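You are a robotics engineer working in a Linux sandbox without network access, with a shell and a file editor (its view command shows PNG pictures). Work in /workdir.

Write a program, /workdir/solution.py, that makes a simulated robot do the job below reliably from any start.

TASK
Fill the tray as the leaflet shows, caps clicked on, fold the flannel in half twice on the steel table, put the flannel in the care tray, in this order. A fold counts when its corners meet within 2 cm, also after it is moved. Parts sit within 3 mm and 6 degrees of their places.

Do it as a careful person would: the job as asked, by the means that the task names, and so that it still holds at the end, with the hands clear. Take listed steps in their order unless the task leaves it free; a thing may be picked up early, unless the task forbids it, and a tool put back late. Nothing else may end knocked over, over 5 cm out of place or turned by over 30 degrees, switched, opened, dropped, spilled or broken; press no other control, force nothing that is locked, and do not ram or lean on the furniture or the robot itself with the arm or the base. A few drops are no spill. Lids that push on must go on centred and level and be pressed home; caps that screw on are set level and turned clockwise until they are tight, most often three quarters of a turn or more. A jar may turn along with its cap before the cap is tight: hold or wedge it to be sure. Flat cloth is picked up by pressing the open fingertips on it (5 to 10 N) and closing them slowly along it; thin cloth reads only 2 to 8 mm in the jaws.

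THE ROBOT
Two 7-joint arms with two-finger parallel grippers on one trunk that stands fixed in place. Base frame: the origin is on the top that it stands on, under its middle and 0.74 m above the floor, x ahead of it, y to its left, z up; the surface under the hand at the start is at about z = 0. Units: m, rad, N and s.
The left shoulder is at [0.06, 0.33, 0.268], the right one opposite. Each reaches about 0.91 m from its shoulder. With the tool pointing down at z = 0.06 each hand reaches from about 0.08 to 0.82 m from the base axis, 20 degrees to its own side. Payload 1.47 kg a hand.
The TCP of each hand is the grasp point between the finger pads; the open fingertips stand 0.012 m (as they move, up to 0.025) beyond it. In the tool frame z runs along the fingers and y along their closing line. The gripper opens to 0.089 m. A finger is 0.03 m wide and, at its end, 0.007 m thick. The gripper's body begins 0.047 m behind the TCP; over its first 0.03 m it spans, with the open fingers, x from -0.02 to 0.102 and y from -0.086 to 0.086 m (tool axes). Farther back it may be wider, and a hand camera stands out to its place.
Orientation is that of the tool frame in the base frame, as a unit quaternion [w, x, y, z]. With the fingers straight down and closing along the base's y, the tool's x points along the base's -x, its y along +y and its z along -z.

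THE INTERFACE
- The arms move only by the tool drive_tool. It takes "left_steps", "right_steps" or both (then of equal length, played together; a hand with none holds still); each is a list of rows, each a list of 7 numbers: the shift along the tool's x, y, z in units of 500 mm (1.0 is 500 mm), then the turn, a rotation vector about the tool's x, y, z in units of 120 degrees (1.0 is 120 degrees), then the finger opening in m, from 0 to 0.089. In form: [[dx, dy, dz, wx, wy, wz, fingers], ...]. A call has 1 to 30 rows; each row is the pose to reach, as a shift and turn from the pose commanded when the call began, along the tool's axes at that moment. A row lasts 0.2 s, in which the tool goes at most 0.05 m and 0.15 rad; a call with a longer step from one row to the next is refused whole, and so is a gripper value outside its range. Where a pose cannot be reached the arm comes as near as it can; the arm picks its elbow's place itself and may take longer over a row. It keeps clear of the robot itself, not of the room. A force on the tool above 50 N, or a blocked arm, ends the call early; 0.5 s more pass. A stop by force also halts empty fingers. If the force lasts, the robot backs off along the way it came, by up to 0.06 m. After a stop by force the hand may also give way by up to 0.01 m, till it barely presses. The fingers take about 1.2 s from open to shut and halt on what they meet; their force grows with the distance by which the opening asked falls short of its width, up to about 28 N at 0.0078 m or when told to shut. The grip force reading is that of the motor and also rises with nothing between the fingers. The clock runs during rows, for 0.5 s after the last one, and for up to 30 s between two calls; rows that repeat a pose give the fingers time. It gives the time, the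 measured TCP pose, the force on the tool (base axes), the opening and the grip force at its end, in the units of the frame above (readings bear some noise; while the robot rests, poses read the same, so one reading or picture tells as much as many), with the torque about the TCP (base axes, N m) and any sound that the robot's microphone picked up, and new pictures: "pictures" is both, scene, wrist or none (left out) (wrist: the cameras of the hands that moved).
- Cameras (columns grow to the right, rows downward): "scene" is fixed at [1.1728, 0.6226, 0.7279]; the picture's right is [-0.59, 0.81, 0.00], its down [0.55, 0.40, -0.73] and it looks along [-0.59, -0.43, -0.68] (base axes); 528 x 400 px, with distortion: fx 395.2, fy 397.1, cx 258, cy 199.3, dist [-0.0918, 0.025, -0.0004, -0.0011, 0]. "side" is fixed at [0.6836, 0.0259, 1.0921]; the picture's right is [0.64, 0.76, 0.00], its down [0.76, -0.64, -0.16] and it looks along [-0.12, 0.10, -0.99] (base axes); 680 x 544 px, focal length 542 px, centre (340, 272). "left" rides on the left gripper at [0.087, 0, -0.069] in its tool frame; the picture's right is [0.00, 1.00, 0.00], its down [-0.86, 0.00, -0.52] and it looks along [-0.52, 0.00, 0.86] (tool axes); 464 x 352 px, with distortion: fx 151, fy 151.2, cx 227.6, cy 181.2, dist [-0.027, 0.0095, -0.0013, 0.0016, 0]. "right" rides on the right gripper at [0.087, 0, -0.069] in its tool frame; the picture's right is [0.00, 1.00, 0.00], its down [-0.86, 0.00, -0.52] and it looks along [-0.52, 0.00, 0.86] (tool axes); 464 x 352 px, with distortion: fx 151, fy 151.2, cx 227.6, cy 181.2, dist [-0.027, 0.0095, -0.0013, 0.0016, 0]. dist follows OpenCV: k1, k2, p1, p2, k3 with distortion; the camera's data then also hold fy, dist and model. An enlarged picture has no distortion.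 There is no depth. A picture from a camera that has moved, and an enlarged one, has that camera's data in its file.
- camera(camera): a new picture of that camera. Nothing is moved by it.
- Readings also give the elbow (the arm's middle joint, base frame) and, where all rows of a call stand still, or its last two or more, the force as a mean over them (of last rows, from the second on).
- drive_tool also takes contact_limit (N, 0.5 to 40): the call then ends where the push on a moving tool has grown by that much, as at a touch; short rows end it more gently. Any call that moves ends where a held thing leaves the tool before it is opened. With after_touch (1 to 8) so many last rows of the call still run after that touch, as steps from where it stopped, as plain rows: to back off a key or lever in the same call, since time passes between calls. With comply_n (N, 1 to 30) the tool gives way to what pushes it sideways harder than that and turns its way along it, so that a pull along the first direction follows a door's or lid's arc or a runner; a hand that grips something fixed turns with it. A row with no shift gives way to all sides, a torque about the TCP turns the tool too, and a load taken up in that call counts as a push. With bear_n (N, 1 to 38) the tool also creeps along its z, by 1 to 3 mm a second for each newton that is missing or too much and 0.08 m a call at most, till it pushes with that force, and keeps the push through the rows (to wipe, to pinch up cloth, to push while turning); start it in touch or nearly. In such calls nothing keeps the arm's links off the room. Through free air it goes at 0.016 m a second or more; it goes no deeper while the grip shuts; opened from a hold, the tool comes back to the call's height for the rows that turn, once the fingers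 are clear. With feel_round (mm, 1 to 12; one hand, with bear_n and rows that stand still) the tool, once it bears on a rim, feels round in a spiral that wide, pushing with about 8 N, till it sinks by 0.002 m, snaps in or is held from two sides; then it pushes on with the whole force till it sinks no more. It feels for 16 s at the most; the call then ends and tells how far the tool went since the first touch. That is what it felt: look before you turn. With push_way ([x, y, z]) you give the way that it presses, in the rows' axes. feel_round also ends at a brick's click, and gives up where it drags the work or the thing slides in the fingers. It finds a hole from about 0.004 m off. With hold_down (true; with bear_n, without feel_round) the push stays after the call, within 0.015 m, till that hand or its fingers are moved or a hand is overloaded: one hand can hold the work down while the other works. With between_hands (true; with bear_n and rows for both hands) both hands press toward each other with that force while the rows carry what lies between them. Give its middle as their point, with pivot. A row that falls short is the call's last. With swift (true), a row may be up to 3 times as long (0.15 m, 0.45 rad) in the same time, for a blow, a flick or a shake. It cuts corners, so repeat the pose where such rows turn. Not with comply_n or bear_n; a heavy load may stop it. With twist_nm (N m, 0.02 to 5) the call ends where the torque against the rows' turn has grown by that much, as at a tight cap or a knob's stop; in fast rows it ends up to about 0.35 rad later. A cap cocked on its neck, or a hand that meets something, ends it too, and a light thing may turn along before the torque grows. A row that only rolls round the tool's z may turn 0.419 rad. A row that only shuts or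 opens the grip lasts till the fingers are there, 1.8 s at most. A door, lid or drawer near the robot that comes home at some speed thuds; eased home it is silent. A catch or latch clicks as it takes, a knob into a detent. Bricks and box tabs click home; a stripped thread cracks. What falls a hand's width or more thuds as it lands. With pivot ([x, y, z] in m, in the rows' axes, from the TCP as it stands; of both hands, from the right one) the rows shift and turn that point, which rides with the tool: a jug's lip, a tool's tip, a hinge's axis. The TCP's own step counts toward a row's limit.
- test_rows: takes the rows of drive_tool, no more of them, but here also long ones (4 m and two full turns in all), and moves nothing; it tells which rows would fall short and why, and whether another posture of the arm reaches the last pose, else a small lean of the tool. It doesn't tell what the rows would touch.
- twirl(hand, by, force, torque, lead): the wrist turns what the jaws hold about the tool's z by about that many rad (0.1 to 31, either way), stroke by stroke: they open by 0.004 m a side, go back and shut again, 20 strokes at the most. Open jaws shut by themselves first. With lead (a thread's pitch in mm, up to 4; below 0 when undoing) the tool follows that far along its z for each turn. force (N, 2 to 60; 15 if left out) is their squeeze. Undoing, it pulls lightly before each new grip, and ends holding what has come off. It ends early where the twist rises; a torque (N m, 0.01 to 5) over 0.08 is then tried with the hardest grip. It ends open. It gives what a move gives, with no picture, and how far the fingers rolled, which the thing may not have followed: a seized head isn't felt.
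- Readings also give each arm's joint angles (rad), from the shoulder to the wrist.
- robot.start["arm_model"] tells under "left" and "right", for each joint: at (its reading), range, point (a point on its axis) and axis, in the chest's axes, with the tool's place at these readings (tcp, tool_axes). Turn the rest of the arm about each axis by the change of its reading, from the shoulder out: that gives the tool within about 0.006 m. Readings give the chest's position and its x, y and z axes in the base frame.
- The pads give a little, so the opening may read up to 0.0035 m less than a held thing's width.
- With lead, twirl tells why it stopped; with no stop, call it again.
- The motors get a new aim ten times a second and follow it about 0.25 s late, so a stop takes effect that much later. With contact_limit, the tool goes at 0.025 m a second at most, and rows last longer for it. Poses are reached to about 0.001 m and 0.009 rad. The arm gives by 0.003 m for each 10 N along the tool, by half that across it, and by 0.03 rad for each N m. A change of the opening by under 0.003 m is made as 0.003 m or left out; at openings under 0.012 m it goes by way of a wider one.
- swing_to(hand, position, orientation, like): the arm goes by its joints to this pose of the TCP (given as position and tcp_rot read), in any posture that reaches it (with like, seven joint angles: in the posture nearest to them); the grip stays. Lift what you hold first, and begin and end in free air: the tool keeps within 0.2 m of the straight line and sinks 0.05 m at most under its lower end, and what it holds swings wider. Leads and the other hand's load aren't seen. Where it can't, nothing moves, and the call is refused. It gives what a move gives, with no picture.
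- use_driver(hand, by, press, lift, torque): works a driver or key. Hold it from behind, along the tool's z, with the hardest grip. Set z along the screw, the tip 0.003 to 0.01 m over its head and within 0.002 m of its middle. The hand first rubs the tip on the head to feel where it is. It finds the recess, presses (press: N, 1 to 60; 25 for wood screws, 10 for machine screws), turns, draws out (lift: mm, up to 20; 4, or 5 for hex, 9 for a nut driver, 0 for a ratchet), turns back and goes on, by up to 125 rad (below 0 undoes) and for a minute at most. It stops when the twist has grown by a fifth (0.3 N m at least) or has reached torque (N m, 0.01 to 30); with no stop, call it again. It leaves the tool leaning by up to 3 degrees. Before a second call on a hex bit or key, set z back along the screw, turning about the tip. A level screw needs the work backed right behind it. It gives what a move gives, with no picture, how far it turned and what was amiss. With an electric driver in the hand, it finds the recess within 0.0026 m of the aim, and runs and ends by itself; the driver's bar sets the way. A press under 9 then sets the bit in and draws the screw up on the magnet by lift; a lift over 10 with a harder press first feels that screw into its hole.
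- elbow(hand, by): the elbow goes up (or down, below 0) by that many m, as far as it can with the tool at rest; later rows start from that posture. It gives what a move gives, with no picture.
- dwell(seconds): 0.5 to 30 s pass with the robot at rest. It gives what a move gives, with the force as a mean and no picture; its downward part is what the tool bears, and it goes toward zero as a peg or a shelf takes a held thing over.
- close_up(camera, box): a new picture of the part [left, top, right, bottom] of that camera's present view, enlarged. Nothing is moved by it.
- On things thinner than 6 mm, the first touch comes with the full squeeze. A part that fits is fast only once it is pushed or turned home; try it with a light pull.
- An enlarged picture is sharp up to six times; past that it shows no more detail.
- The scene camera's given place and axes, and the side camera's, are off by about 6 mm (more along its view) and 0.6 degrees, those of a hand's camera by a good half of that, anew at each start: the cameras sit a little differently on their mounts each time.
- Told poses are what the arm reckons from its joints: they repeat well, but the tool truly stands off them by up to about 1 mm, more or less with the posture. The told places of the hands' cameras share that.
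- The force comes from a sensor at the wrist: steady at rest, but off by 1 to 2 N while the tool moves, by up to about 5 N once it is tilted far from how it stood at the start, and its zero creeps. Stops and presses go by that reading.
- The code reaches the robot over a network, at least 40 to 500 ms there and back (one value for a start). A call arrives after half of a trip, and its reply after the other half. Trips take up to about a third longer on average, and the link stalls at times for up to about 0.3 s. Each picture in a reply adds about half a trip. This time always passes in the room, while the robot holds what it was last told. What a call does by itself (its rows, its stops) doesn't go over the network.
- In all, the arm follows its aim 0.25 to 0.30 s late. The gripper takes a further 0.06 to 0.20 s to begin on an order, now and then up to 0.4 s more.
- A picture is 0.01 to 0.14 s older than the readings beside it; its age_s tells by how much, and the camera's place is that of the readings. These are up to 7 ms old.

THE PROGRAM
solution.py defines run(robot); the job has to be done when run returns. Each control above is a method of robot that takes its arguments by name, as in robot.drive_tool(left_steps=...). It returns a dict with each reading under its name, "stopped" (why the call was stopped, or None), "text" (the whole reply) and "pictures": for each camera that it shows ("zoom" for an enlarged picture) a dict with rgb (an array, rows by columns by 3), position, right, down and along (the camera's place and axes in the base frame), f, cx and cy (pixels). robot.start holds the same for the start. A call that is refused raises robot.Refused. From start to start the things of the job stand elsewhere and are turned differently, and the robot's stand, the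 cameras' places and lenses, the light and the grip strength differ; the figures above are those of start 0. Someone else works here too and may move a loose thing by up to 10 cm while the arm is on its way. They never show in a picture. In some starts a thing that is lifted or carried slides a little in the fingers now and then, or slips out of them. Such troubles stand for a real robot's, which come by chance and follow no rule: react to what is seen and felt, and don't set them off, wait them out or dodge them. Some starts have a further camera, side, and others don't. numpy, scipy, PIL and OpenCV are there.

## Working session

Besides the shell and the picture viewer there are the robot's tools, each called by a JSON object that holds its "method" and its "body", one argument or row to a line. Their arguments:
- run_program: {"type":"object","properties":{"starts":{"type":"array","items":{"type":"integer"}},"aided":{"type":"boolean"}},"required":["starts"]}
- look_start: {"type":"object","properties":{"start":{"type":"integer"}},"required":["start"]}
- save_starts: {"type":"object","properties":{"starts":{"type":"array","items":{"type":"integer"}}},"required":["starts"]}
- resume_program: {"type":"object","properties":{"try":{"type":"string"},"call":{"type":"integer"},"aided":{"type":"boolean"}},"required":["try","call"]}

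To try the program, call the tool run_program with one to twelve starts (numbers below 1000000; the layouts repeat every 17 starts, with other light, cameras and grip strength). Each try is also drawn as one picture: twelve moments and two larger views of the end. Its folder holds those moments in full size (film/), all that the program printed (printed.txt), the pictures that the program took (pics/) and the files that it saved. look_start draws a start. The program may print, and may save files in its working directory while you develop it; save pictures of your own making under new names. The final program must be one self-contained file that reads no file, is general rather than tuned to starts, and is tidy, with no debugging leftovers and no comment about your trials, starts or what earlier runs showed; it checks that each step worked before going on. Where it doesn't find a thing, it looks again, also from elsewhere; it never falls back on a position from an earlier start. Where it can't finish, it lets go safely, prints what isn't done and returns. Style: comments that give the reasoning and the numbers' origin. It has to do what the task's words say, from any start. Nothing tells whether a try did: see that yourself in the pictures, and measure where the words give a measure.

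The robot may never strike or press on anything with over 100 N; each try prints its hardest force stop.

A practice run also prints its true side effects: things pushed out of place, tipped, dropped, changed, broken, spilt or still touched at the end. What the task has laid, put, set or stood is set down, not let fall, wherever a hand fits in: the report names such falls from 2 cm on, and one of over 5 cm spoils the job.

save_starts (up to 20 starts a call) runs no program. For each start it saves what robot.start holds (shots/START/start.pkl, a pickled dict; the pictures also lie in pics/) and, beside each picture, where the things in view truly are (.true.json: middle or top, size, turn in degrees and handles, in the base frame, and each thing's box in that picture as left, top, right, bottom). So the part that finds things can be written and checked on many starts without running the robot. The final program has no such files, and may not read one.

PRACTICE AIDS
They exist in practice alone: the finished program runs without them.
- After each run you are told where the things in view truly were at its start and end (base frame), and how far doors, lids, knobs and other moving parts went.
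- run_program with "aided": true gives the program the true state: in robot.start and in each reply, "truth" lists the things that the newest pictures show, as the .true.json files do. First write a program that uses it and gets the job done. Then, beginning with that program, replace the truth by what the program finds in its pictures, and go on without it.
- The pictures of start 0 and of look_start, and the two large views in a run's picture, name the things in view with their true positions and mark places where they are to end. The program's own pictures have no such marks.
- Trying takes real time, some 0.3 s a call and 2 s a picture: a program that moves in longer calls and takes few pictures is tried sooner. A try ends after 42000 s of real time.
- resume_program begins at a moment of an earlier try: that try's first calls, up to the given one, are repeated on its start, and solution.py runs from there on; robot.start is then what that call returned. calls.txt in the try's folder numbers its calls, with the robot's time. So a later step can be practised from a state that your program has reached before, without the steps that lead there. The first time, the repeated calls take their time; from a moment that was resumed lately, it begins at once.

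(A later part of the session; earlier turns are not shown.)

View /workdir/w/m1.png

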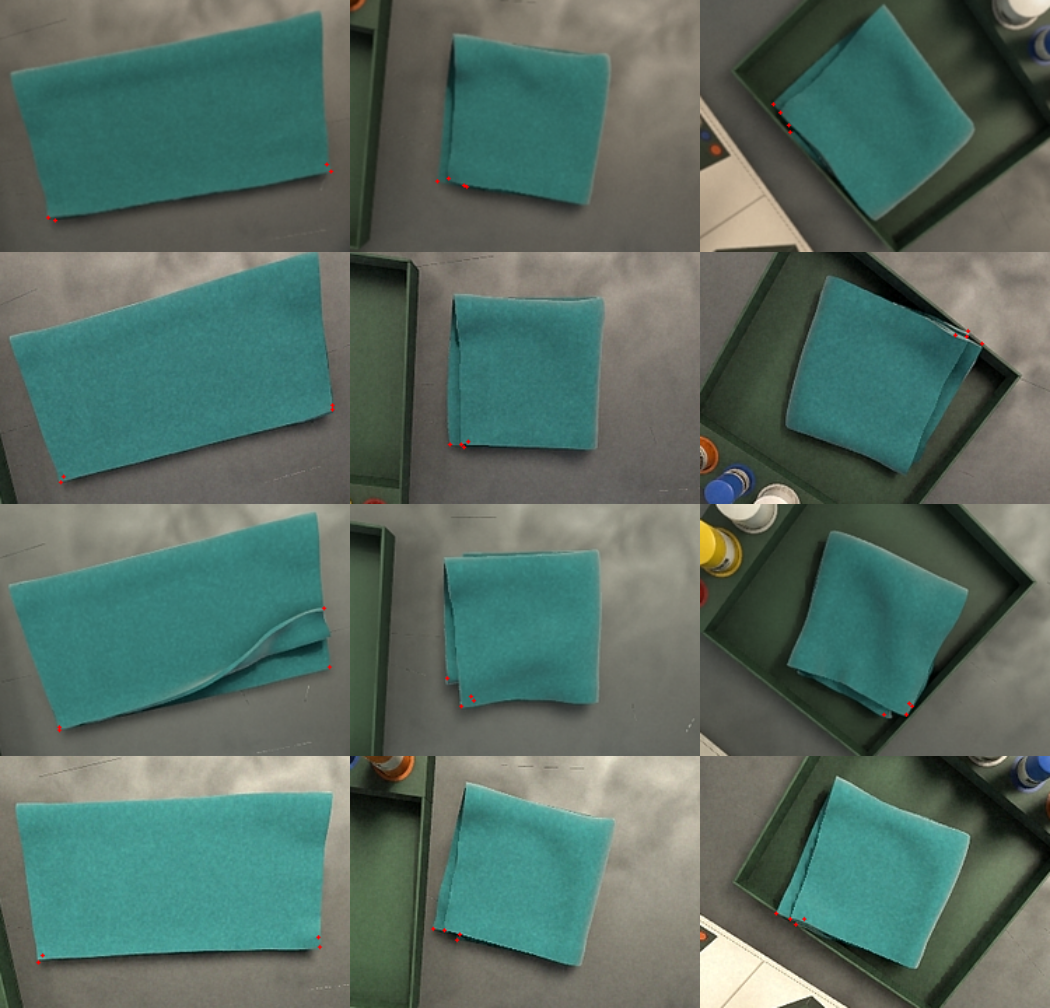

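```bash
cd /workdir; wc -l w/src/*.py
```

```text
  129 w/src/a_head.py
  132 w/src/b_arms.py
  201 w/src/c_view.py
  197 w/src/d_things.py
  131 w/src/d_tscene.py
   88 w/src/e_pilot.py
  160 w/src/e_scout.py
  367 w/src/f_tray.py
   86 w/src/g_shape.py
  296 w/src/h_flannel.py
   19 w/src/z_run.py
 1806 total
```

```bash
cd /workdir; cat w/src/a_head.py w/src/b_arms.py
```

```text
"""Fill the care tray, cap the bottles, fold the flannel twice and lay it in the tray.

The leaflet shows each bottle in the socket that is ringed in its colour, and then
each cap on the bottle of its colour.  The left hand does that work and its camera
does the looking; the right hand joins in for the flannel.

A pose is [x, y, z, yaw, pitch, roll, opening].  Yaw is the heading of the hand's
camera side, and a positive pitch leans the fingers toward that side.  In a pose
that is asked for, KEEP leaves a value as it is.  Units are m, rad and N.
"""
from dataclasses import dataclass, field, replace
from functools import cached_property

import cv2
import numpy as np
from scipy.ndimage import gaussian_filter, label, maximum_filter
from scipy.optimize import least_squares
from scipy.spatial import cKDTree
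from scipy.spatial.distance import cdist
from scipy.spatial.transform import Rotation

rad = np.radians
KEEP = np.nan
UP = np.array([0.0, 0.0, 1.0])
FLAT = np.eye(3)[:2]
SQUARE = np.array([[-1.0, -1], [1, -1], [1, 1], [-1, 1]])

# The robot, from its description.
HANDS = ("left", "right")
SHOULDER = {"left": np.array([0.06, 0.33, 0.268]), "right": np.array([0.06, -0.33, 0.268])}
CAMERA_AT = np.array([0.087, 0.0, -0.069])
CAMERA_AXES = np.array([[0, 1, 0], [-0.8557, 0, -0.5174], [-0.5174, 0, 0.8557]])
WIDE = 0.089

# The tray, measured in its own frame: x runs along the row of sockets.
TRAY_HALF = np.array([0.125, 0.1375])
DECK_Z = 0.035  # with the rings on it
FLOOR_Z = 0.004
SEAT_Z = 0.012  # the bottom of a socket
ROW_Y = -0.109
BAY_Y = 0.0275
BAY_HALF = np.array([0.12, 0.105])
SOCKET_X = {"orange": -0.0940, "blue": -0.0483, "white": -0.0005, "yellow": 0.0513, "red": 0.0970}
RING_EDGES = (0.0008, 0.0041)  # a ring's inner and outer edge, beyond its bottle's radius

# The parts, measured in close pictures: a bottle's radius, height, neck radius and
# shoulder height, and its cap's radius and height.
SIZES = {
    "orange": (0.015, 0.084, 0.009, 0.066, 0.015, 0.026),
    "blue": (0.013, 0.072, 0.007, 0.056, 0.013, 0.024),
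    "white": (0.019, 0.052, 0.016, 0.044, 0.020, 0.016),
    "yellow": (0.017, 0.066, 0.013, 0.056, 0.017, 0.018),
    "red": (0.011, 0.076, 0.008, 0.064, 0.012, 0.020),
}

# Hue (middle, half width, in degrees) and least saturation of each colour.
HUES = {
    "red": (2, 12, 0.35),
    "orange": (24, 10, 0.40),
    "yellow": (50, 15, 0.40),
    "green": (115, 40, 0.14),
    "blue": (222, 16, 0.38),
}


class Trouble(Exception):
    """A step did not work."""


def unit(vector):
    return vector / np.maximum(np.linalg.norm(vector, axis=-1, keepdims=True), 1e-12)


def way(angle):
    return np.stack([np.cos(angle), np.sin(angle)], -1)


def heading(vector):
    return np.arctan2(vector[1], vector[0])


def across(vector):
    """The vector turned a quarter to the left."""
    return np.stack([-vector[..., 1], vector[..., 0]], -1)


def nearest_turn(angle, near, period=2 * np.pi):
    """The angle, plus the multiple of period that brings it closest to near."""
    return near + (angle - near + period / 2) % period - period / 2


def at_height(points, z):
    points = np.asarray(points, float)[..., :2]
    return np.concatenate([points, np.broadcast_to(z, points.shape[:-1])[..., None]], -1)


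def grid(*axes):
    return np.stack(np.meshgrid(*axes, indexing="ij"), -1).reshape(-1, len(axes))


def span(reach, step):
    count = int(round(reach / step))
    return np.arange(-count, count + 1) * step


def largest_patch(mask, size):
    """The largest patch of a mask, without what is thinner than this many cells."""
    patches, _ = label(cv2.morphologyEx(mask.astype(np.uint8), cv2.MORPH_OPEN, np.ones((size, size), np.uint8)))
    return patches == 1 + np.bincount(patches.ravel(), minlength=2)[1:].argmax()


def best(options):
    """Of (score, thing) pairs, the pair with the highest score."""
    return max(options, key=lambda option: option[0])


def tool_axes(yaw, pitch=0.0, roll=0.0):
    down = Rotation.from_euler("z", yaw).as_matrix() * [1, -1, -1]
    return down @ Rotation.from_euler("YX", [pitch, roll]).as_matrix()


def azimuth(hand, point):
    return heading(np.asarray(point)[:2] - SHOULDER[hand][:2])


def tip_length(opening):
    """How far the fingertips stand beyond the TCP; they swing forward as they shut."""
    return np.interp(opening, [0, 0.03, 0.05, 0.07, WIDE], [0.025, 0.0248, 0.0227, 0.0185, 0.012])


# ---------------------------------------------------------------- moving


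class Arms:
    """The robot's controls, with poses in the base frame and the newest readings."""

    def __init__(self, robot):
        self.robot = robot
        self.now = dict(robot.start)
        self.heard = []
        self.opening = {hand: min(WIDE, robot.start[hand + "_width"]) for hand in HANDS}

    def call(self, control, **arguments):
        reply = getattr(self.robot, control)(**arguments)
        self.now.update(reply)
        self.heard += reply.get("heard", "").replace(",", " ").split()
        return reply

    def position(self, hand):
        return np.array(self.now[hand + "_position"], float)

    def axes(self, hand):
        return Rotation.from_quat(np.roll(self.now[hand + "_tcp_rot"], -1)).as_matrix()

    def joints(self, hand):
        return np.array(self.now[hand + "_joint angles"], float)

    def width(self, hand):
        return self.now[hand + "_width"]

    def pose(self, hand):
        """The present pose, with the yaw unwound as the last joint has it."""
        axes, position = self.axes(hand), self.position(hand)
        wound = azimuth(hand, position) + self.joints(hand)[6] * (1 if hand == "left" else -1)
        yaw = nearest_turn(np.arctan2(axes[0, 1], -axes[1, 1]), wound)
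        pitch, roll, _ = Rotation.from_matrix(tool_axes(yaw).T @ axes).as_euler("YXZ")
        return np.array([*position, yaw, pitch, roll, self.opening[hand]])

    def rows(self, paths, step):
        """Each hand's list of poses, cut into rows along straight lines and in step."""
        rows = {hand: [self.pose(hand)] for hand in paths}
        for goals in zip(*paths.values()):
            legs = [np.nan_to_num(np.array(goal, float) - rows[hand][-1]) for hand, goal in zip(paths, goals)]
            need = max(max(np.linalg.norm(leg[:3]) / step, np.abs(leg[3:6]).sum() / 0.14) for leg in legs)
            count = max(1, int(np.ceil(need)))
            for hand, leg in zip(paths, legs):
                rows[hand] += list(rows[hand][-1] + np.outer(np.arange(1, count + 1) / count, leg))
        return {hand: np.array(poses[1:]) for hand, poses in rows.items()}

    def move(self, paths, step=0.045, **options):
        """Take each hand through its poses.  Only a contact_limit may end that early."""
        rows = self.rows(paths, step)
        while True:
            # A call has 30 rows at most, and its turn must stay under half a circle.
            count = min(30, *(np.sum(np.cumprod(np.abs(poses[:, 3] - self.pose(hand)[3]) < 2.7))
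                              for hand, poses in rows.items()))
            steps = {hand + "_steps": self.steps(hand, poses[:count]) for hand, poses in rows.items()}
            reply = self.call("drive_tool", **steps, **options)
            for hand, poses in rows.items():
                self.opening[hand] = poses[count - 1, 6]
                rows[hand] = poses[count:]
            if reply["stopped"] and "contact_limit" not in options:
                raise Trouble(reply["stopped"])
            if reply["stopped"] or not len(rows[hand]):
                return reply

    def steps(self, hand, poses):
        """Poses as the rows of drive_tool: shifts in 0.5 m and turns in 120 degrees."""
        position, axes = self.position(hand), self.axes(hand)
        return [np.r_[(pose[:3] - position) @ axes / 0.5,
                      Rotation.from_matrix(axes.T @ tool_axes(*pose[3:6])).as_rotvec() / rad(120),
                      np.clip(pose[6], 0, WIDE)].tolist() for pose in poses]

    def to(self, hand, xy=(KEEP, KEEP), z=KEEP, yaw=KEEP, pitch=KEEP, roll=KEEP, opening=KEEP, **options):
        return self.move({hand: [[*xy[:2], z, yaw, pitch, roll, opening]]}, **options)

    def fingers(self, hands, opening):
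        for hand in hands:
            self.opening[hand] = opening
        return self.call("drive_tool", **{hand + "_steps": [[0, 0, 0, 0, 0, 0, opening]] for hand in hands})

    def links(self, hand, joints):
        """The TCP, the tool's axes and each joint's point and axis, by the robot's arm model."""
        model = self.robot.start["arm_model"][hand]
        turn, shift = np.eye(3), np.array(self.robot.start["chest position"], float)
        points, axes = np.array(model["point"]), unit(np.array(model["axis"]))
        for i, angle in enumerate(joints - model["at"]):
            own = turn @ cv2.Rodrigues(axes[i] * angle)[0]
            shift = shift + (turn - own) @ points[i]
            turn = own
            points[i], axes[i] = turn @ points[i] + shift, turn @ axes[i]
        return turn @ model["tcp"] + shift, turn @ np.array(model["tool_axes"]).T, points, axes

    def solve(self, hand, joints, pose, free=slice(None), rounds=2):
        """The joint angles for a pose, by the least change of the free joints."""
        joints = np.array(joints)
        for _ in range(rounds):
            position, turned, points, axes = self.links(hand, joints)
            miss = np.r_[pose[:3] - position, cv2.Rodrigues(tool_axes(*pose[3:6]) @ turned.T)[0].ravel()]
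            rates = np.c_[np.cross(axes, position - points), axes][free].T
            change = rates.T @ np.linalg.solve(rates @ rates.T + 1e-4 * np.eye(6), miss)
            joints[free] += change / max(1.0, np.abs(change).max() / 0.4)
        return joints

    def foresee(self, hand, joints, path):
        """The joint angles along a path: the robot, too, changes its joints as little as it can."""
        course = [joints]
        for pose in self.rows({hand: path}, 0.045)[hand]:
            course.append(self.solve(hand, course[-1], pose))
        return course

    def twisted(self, hand, pose, twist):
        """Joint angles for a pose, elbow up, with the upper arm twisted by this much."""
        toward, side = azimuth(hand, pose), 1 if hand == "left" else -1
        joints = np.array([-side * toward, 0.3, 0, 1.8, 0, 1.0, side * (pose[3] - toward)])
        for share in (0, 0.5, 1):
            joints[2] = share * twist
            joints = self.solve(hand, joints, pose, [0, 1, 3, 4, 5, 6], 8)
        return joints

    def swing(self, hand, joints):
        """Change to this posture with the tool where it is; tells whether the robot did."""
        try:
            reply = self.call("swing_to", hand=hand, position=self.now[hand + "_position"],
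                              orientation=self.now[hand + "_tcp_rot"], like=joints.tolist())
        except self.robot.Refused:
            return False
        if reply["stopped"]:
            raise Trouble(reply["stopped"])
        return True
```

```bash
cd /workdir; cat w/src/c_view.py w/src/d_things.py
```

```text
# ---------------------------------------------------------------- pictures


class View:
    """A hand camera's picture with its geometry.

    tool is the TCP, the tool's axes and the opening when it was taken; mount is the
    shift and the turn (tool axes) by which the camera truly sits off its told place.
    """

    def __init__(self, picture, tool, mount):
        self.picture, self.tool = picture, tool
        self.rgb = np.asarray(picture["rgb"], np.float32)
        self.size = np.array(self.rgb.shape[1::-1])
        self.focal = np.array([picture["f"], picture.get("fy", picture["f"])])
        self.centre = np.array([picture["cx"], picture["cy"]])
        self.gradients = {}
        self.set_mount(mount)

    def set_mount(self, mount):
        axes = self.tool[1]
        turn = Rotation.from_rotvec(axes @ mount[3:]).as_matrix()
        self.eye = self.picture["position"] + axes @ mount[:3]
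        self.frame = turn @ np.array([self.picture[name] for name in ("right", "down", "along")]).T

    def project(self, points):
        seen = (points - self.eye) @ self.frame
        flat = seen[..., :2] / np.maximum(seen[..., 2:], 1e-3)
        if self.picture.get("dist") is not None:
            k1, k2, p1, p2, _ = self.picture["dist"]
            square = np.sum(flat ** 2, -1, keepdims=True)
            flat = flat * (1 + k1 * square + k2 * square ** 2 + 2 * (flat @ [p2, p1])[..., None]) + square * [p2, p1]
        return flat * self.focal + self.centre

    def pixel(self, point):
        """The size of one pixel at this point."""
        return max((point - self.eye) @ self.frame[:, 2], 0.03) / self.focal[0]

    def sample(self, image, points):
        """The image's values where these points show, and zero outside it."""
        where = self.project(points).astype(np.float32)
        rows = where.reshape(-1, where.shape[-2], 2)
        parts = [cv2.remap(image, rows[i:i + 30000], None, cv2.INTER_LINEAR) for i in range(0, len(rows), 30000)]
        return np.concatenate(parts).reshape(where.shape[:-1] + image.shape[2:])

    def shows(self, points):
        """Which points are in the picture and not behind the gripper."""
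        where = self.project(points)
        position, axes, opening = self.tool
        eye, rays = (self.eye - position) @ axes, (points - self.eye) @ axes
        # The gripper's body cuts off the view 65 degrees from the fingers' way.
        free = np.all((where > 2) & (where < self.size - 3), -1) & (rays[..., 2] > -0.47 * rays[..., 0])
        for side in (-0.016, 0.0, 0.016):
            share = (side - eye[0]) / np.minimum(rays[..., 0], -1e-6)
            out = np.abs(eye[1] + share * rays[..., 1]) - opening / 2
            back = tip_length(opening) + 0.002 - eye[2] - share * rays[..., 2]
            free &= (share > 1) | (back < 0) | (out < -0.0015) | (out > 0.012 + 0.7 * back)
        return free

    @cached_property
    def hsv(self):
        return cv2.split(cv2.cvtColor(cv2.GaussianBlur(self.rgb, (0, 0), 0.7) / 255, cv2.COLOR_RGB2HSV))

    @cached_property
    def colours(self):
        """For each colour, how well each pixel fits it, from 0 to 1."""
        hue, saturation, value = self.hsv
        lit = np.clip((value - 0.05) / 0.05, 0, 1)
        maps = {}
        for name, (middle, half, least) in HUES.items():
            off = np.abs((hue - middle + 180) % 360 - 180)
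            maps[name] = np.clip((half - off) / 4 + 0.5, 0, 1) * np.clip((saturation / least - 1) * 3 + 0.5, 0, 1) * lit
        # Warm light tints white, and the steel is a darker white.
        maps["white"] = np.clip((0.4 - saturation) / 0.1, 0, 1) * value
        # This mix of logarithms is the same all over the steel, in warm light and in cool shade.  The flannel
        # has 0.5 more, its sheen 0.12 more.  The tray has too little blue for teal, the blue parts too much.
        red, green, blue = cv2.split(np.log(cv2.GaussianBlur(self.rgb, (0, 0), 0.7) + 8))
        mix = green - 0.65 * red - 0.35 * blue
        mix -= np.median(np.append(mix[mix < 0.15], 0))
        maps["teal"] = np.clip(mix / 0.2, 0, 1) * (green - blue < 0.1 + 0.4 * mix) * (blue - green < 0.35)
        return maps

    def edges(self, blur):
        """The colour gradient's outer product (xx, xy, yy); roots even out light and shade."""
        if blur not in self.gradients:
            soft = cv2.GaussianBlur(np.sqrt(self.rgb / 255), (0, 0), blur)
            dx, dy = (cv2.Sobel(soft, cv2.CV_32F, *order, scale=blur / 3.2) for order in ((1, 0), (0, 1)))
            self.gradients[blur] = np.dstack([(a * b).sum(2) for a, b in ((dx, dx), (dx, dy), (dy, dy))])
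        return self.gradients[blur]

    def match(self, outline, moves=0.0, leeway=0.0):
        """How well each point of an outline (points, tangents), so moved, lies on an edge: 0 to 1."""
        points, tangents = outline
        x, y = unit(self.project(points + 1e-3 * tangents) - self.project(points)).astype(np.float32).T
        # The outlines themselves are true to about 0.5 mm.
        edges = self.edges(max(1, round(0.7 * max(leeway, 0.0005) / self.pixel(points.mean(0)))))
        xx, xy, yy = np.moveaxis(self.sample(edges, points + moves), -1, 0)
        along = np.maximum(x * x * xx + 2 * x * y * xy + y * y * yy, 0)
        over = np.sqrt(np.maximum(xx + yy - along, 0))
        # An edge of 0.15 counts half, so one bright edge cannot outweigh many faint ones.
        return np.maximum(over - np.sqrt(along), 0) / (over + 0.15)


def circle(centre, radius, axis=UP):
    """Points 2 mm apart on a circle, and its tangents there."""
    first = unit(np.cross(axis, [0.6, 0.8, 0] if abs(axis[2]) > 0.5 else UP))
    angles = np.linspace(0, 2 * np.pi, int(np.pi * radius / 0.001) + 1)[1:]
    spokes = way(angles) @ np.array([first, np.cross(axis, first)])
    return centre + radius * spokes, np.cross(axis, spokes)


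def line(start, end, step=0.002):
    """Points along a line, and its direction at each."""
    points = np.linspace(start, end, int(np.linalg.norm(end - start) / step) + 2)[1:-1]
    return points, unit(end - start) + 0 * points


def polygon(corners, step):
    return joined([line(a, b, step) for a, b in zip(corners, np.roll(corners, -1, 0))])


def joined(outlines):
    return tuple(np.concatenate(arrays) for arrays in zip(*outlines))


def hidden(points, eye, screens):
    """Which points have one of the screens (things that can tell what they hold) before them."""
    rays = points[:, None] + unit(eye - points)[:, None] * np.geomspace(0.001, 0.12, 30)[:, None]
    return np.any([np.zeros(len(points), bool), *(screen.holds(rays).any(1) for screen in screens)], 0)


def sight(view, outline, screens=()):
    """A view with the part of an outline that it shows."""
    seen = view.shows(outline[0])
    seen[seen] = ~hidden(outline[0][seen], view.eye, screens)
    return view, (outline[0][seen], outline[1][seen])


def fit(sights, reach, shifts=FLAT, turns=(), pivot=0.0, lever=1.0, finest=0.0):
    """Lay outlines on the edges in their views, from coarse to fine.

    They move together along the shifts and round the turns (axes through the pivot), by
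    about reach; a turn counts as the way it makes at the lever.  Gives the shift, the
    turn as a rotation vector, and the match of every point.
    """
    sights = [(view, outline) for view, outline in sights if len(outline[0])]
    if not sights:
        return np.zeros(3), np.zeros(3), np.zeros(1)
    fields = [np.array([shift + 0 * points for shift in shifts]
                       + [np.cross(axis, points - pivot) / lever for axis in turns]) for _, (points, _) in sights]
    pixel = min(view.pixel(points.mean(0)) for view, (points, _) in sights)
    best = np.zeros(len(shifts) + len(turns))
    step = max(reach / {2: 12, 3: 6}.get(len(best), 2), min(pixel, reach / 2), finest)
    while True:
        trials = best + grid(*[span(reach, step)] * len(best))
        matches = np.hstack([view.match(outline, np.tensordot(trials, field, 1), step)
                             for (view, outline), field in zip(sights, fields)])
        index = matches.sum(1).argmax()
        best = trials[index]
        if step <= max(0.3 * pixel, finest):
            turn = best[len(shifts):] @ np.reshape(turns, (-1, 3)) / lever
            return best[:len(shifts)] @ np.array(shifts), turn, matches[index]
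        reach, step = step, step / 2


class Eyes:
    """The left hand's camera."""

    def __init__(self, arms):
        self.arms = arms
        self.mount = np.zeros(6)

    def view(self, picture):
        arms = self.arms
        return View(picture, (arms.position("left"), arms.axes("left"), arms.width("left")), self.mount)

    def whole(self):
        return self.view(self.arms.call("camera", camera="left")["pictures"]["left"])

    def enlarged(self, box):
        box = np.round(box).astype(int).tolist()
        return self.view(self.arms.call("close_up", camera="left", box=box)["pictures"]["zoom"])

    def expected(self):
        """The geometry of a picture taken now, without taking one."""
        position, axes = self.arms.position("left"), self.arms.axes("left")
        right, down, along = CAMERA_AXES @ axes.T
        return self.view(dict(self.arms.robot.start["pictures"]["left"], position=position + axes @ CAMERA_AT,
                              right=right, down=down, along=along))

    def close(self, points, margin):
        """An enlarged picture that holds these points, with a margin round them."""
        view, points = self.expected(), np.atleast_2d(points)
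        where = view.project(np.concatenate([points + margin * side for side in np.r_[view.frame.T, -view.frame.T]]))
        low, high = np.clip(where.min(0), 0, view.size), np.clip(where.max(0), 0, view.size)
        # More than six times shows no more detail.
        half = np.clip(np.max((high - low) / view.size), 1 / 6, 1) * view.size / 2
        middle = np.clip((low + high) / 2, half, view.size - half)
        return self.enlarged(np.r_[middle - half, middle + half])


# ---------------------------------------------------------------- the things on the table


@dataclass(frozen=True, eq=False)
class Part:
    """A bottle or a cap.  base is the middle of the end that is meant to be down."""
    colour: str
    kind: str
    base: np.ndarray = field(default_factory=lambda: np.zeros(3))
    axis: np.ndarray = field(default_factory=lambda: UP)

    def __str__(self):
        return f"{self.colour} {self.kind}"

    @property
    def radius(self):
        return SIZES[self.colour][0 if self.kind == "bottle" else 4]

    @property
    def height(self):
        return SIZES[self.colour][1 if self.kind == "bottle" else 5]

    @property
    def top(self):
        return self.base + self.height * self.axis

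    @property
    def middle(self):
        return self.base + self.height / 2 * self.axis

    @property
    def upright(self):
        return self.axis[2] > np.cos(rad(20))

    @cached_property
    def rims(self):
        """Radius and height of each circle that shows as an edge, from the base up."""
        r, high, (neck, shoulder) = self.radius, self.height, SIZES[self.colour][2:4]
        if self.kind == "cap":
            return np.array([(neck + 0.0006, 0), (r, 0.0014), (r - 0.0002, high - 0.0002)])
        band = [] if self.colour == "white" else [(r, shoulder - 0.0266), (r, shoulder - 0.0066)]
        return np.array([(r, 0.001), *band, (r, shoulder - 0.0008), (neck, shoulder - 0.0003),
                         (neck, high - 0.0014), (neck - 0.0012, high - 0.0002)])

    def own(self, points):
        """How far the points lie out from its axis, and up along it."""
        along = (points - self.base) @ self.axis
        return np.linalg.norm(points - self.base - along[..., None] * self.axis, axis=-1), along

    def holds(self, points):
        out, along = self.own(points)
        return out < np.interp(along + 0.0002, self.rims[:, 1], self.rims[:, 0], 0, 0) - 0.0003

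    def distance(self, points):
        out, along = self.own(points)
        return np.maximum(out - self.radius, np.abs(along - self.height / 2) - self.height / 2)

    def overlaps(self, other):
        core = np.linspace(self.base, self.top, 7)[1:-1]
        return other.distance(core).min() < 0.004

    def sight(self, view, screens=()):
        """Its rims and side lines that show in a view, past itself and the screens."""
        lines = [circle(self.base + z * self.axis, r, self.axis) for r, z in self.rims]
        toward = np.cross(self.axis, np.cross(view.eye - self.base, self.axis))
        for (r, low), (upper, high) in zip(self.rims, self.rims[1:]):
            grazing = r / max(np.linalg.norm(toward), 1e-6)
            if abs(r - upper) < 0.0005 and grazing < 1:
                for side in (-1, 1):
                    spoke = grazing * unit(toward) + side * np.sqrt(1 - grazing ** 2) * np.cross(self.axis, unit(toward))
                    lines.append(line(*(self.base + r * spoke + z * self.axis for z in (low, high))))
        return sight(view, joined(lines), [self, *screens])

    def moved(self, shift, turn=np.zeros(3)):
        axis = Rotation.from_rotvec(turn).apply(self.axis)
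        return replace(self, base=self.middle + shift - self.height / 2 * axis, axis=axis)

    def flipped(self):
        return replace(self, base=self.top, axis=-self.axis)

    def fitted(self, views, reach, screens=(), shifts=FLAT, turns=(), finest=0.0):
        """The match of every outline point, and itself as laid on the edges in these views."""
        shift, turn, match = fit([self.sight(view, screens) for view in views], reach, shifts, turns,
                                 self.middle, max(self.height / 2, 0.02), finest)
        return match, self.moved(shift, turn)

    def slid(self, view, reach, screens, axes):
        """The mean match, and itself as it is seen to have slid and tipped between pads with these axes."""
        options = []
        for tilt in span(rad(24), rad(4)):
            _, guess = self.moved(0, tilt * axes[:, 1]).fitted([view], reach, screens, axes.T[::2])
            match, guess = guess.fitted([view], 0.001, screens, axes.T)
            # One view tells tilt and depth poorly, so a big change has to match clearly better.
            trust = 1 - 0.3 * abs(tilt) - np.linalg.norm(guess.middle - self.middle) / 0.1
            options.append((trust * match.mean(), match.mean(), guess))
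        return best(options)[1:]

    def tint(self, views, screens=()):
        """How much of what should show in its colour does."""
        r, (neck, shoulder) = self.radius, SIZES[self.colour][2:4]
        bands = ([(r, 0.008), (r, 0.02), ((r + neck) / 2, shoulder)] if self.kind == "bottle"
                 else [(r, self.height / 2), (0.6 * r, self.height)])
        skin = joined([circle(self.base + z * self.axis, radius, self.axis) for radius, z in bands])
        shown = [sight(view, skin, [self, *screens])[1][0] for view in views]
        values = [view.sample(view.colours[self.colour], points) for view, points in zip(views, shown) if len(points)]
        return np.concatenate(values).mean() if values else 0.0


@dataclass
class Frame:
    """A place on the table with a heading."""
    xy: np.ndarray
    yaw: float

    def to_base(self, points):
        points = np.array(points, float)
        points[..., :2] = self.xy + points[..., :1] * way(self.yaw) + points[..., 1:2] * across(way(self.yaw))
        return points

    def to_own(self, points):
        points = np.array(points, float)
        points[..., :2] = (points[..., :2] - self.xy) @ np.array([way(self.yaw), across(way(self.yaw))]).T
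        return points

    def fitted(self, sights, reach, lever, finest=0.0):
        """The mean match, and itself as shifted and turned till the outlines lie on the edges."""
        shift, turn, match = fit(sights, reach, FLAT, [UP], at_height(self.xy, 0), lever, finest)
        return match.mean(), replace(self, xy=self.xy + shift[:2], yaw=self.yaw + turn[2])


class Tray(Frame):
    def socket(self, colour, z=DECK_Z):
        return self.to_base([SOCKET_X[colour], ROW_Y, z])

    def ring(self, colour):
        return joined([circle(self.socket(colour), SIZES[colour][0] + edge) for edge in RING_EDGES])

    def outline(self):
        rims = [polygon(self.to_base(at_height(corners, DECK_Z)), 0.008)
                for corners in (SQUARE * TRAY_HALF, SQUARE * BAY_HALF + [0, BAY_Y])]
        return joined(rims + [tuple(array[::3] for array in self.ring(colour)) for colour in SOCKET_X])

    def distance(self, points):
        """The gap to its walls, or four times the gap to what is level, which may come closer."""
        own = self.to_own(points)
        outside = np.maximum(np.max(np.abs(own[..., :2]) - TRAY_HALF, -1), 4 * (own[..., 2] - DECK_Z))
        in_bay = np.minimum(np.min(BAY_HALF - np.abs(own[..., :2] - [0, BAY_Y]), -1), 4 * (own[..., 2] - FLOOR_Z))
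        return np.maximum(outside, in_bay)

    def holds(self, points):
        return self.distance(points) < -0.0003


class Leaflet(Frame):
    """An A3 board that leans back on a prop; its frame is at the middle of its foot."""
    HALF, LENGTH = 0.21, 0.297
    SLOPE = unit(np.array([0, 0.134, 0.265]))

    def face(self, x, up):
        return self.to_base(np.multiply.outer(x, [1, 0, 0]) + np.multiply.outer(up, self.SLOPE))

    def outline(self, step):
        return polygon(self.face(SQUARE[:, 0] * self.HALF, (SQUARE[:, 1] > 0) * self.LENGTH), step)

    def distance(self, points):
        own = self.to_own(points)
        nearest = self.face(np.clip(own[..., 0], -self.HALF, self.HALF), np.clip(own @ self.SLOPE, 0, self.LENGTH))
        return np.linalg.norm(points - nearest, axis=-1)


def hand_points(opening):
    """Points on the underside of the gripper and its camera, in the tool frame."""
    tip, inner = tip_length(opening), opening / 2
    # A finger is 0.007 thick at its end and thickens in two steps toward its knuckle.
    finger = np.concatenate([grid(span(0.016, 0.008), np.linspace(inner, inner + thick, 3), [z])
                             for z, thick in ((tip, 0.008), (tip - 0.012, 0.016), (tip - 0.04, 0.03))])
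    return np.concatenate([finger, finger * [1, -1, 1],
                           grid(span(0.02, 0.02), span(0.086, 0.0143), [-0.047]),
                           grid(np.linspace(0.06, 0.105, 4), span(0.025, 0.0125), [-0.047]),
                           grid(np.linspace(-0.045, 0.06, 6), span(0.075, 0.025), [-0.077, -0.15]),
                           grid(span(0.045, 0.045), span(0.045, 0.045), [-0.11, -0.19, -0.23, -0.27])])


def reachable(hand, position, axes):
    """Whether the arm has this pose with both its elbow and its wrist well bent."""
    # The wrist bends 0.247 behind the TCP and 0.076 aside; the links to it are 0.298 and 0.351 long.
    wrist = position - 0.247 * axes[:, 2] - SHOULDER[hand]
    wrist -= 0.076 * unit(wrist - (wrist @ axes[:, 2]) * axes[:, 2])
    length = np.linalg.norm(wrist)
    if not 0.135 < length < 0.625:
        return False
    # The forearm's axis lies 0.22 rad steeper than its link.
    slope = np.arcsin(wrist[2] / length) - np.arccos((length ** 2 + 0.351 ** 2 - 0.298 ** 2) / (0.702 * length)) - 0.22
    forearm = np.append(np.cos(slope) * unit(wrist[:2]), np.sin(slope))
    return forearm @ axes[:, 2] < np.cos(0.35)
```

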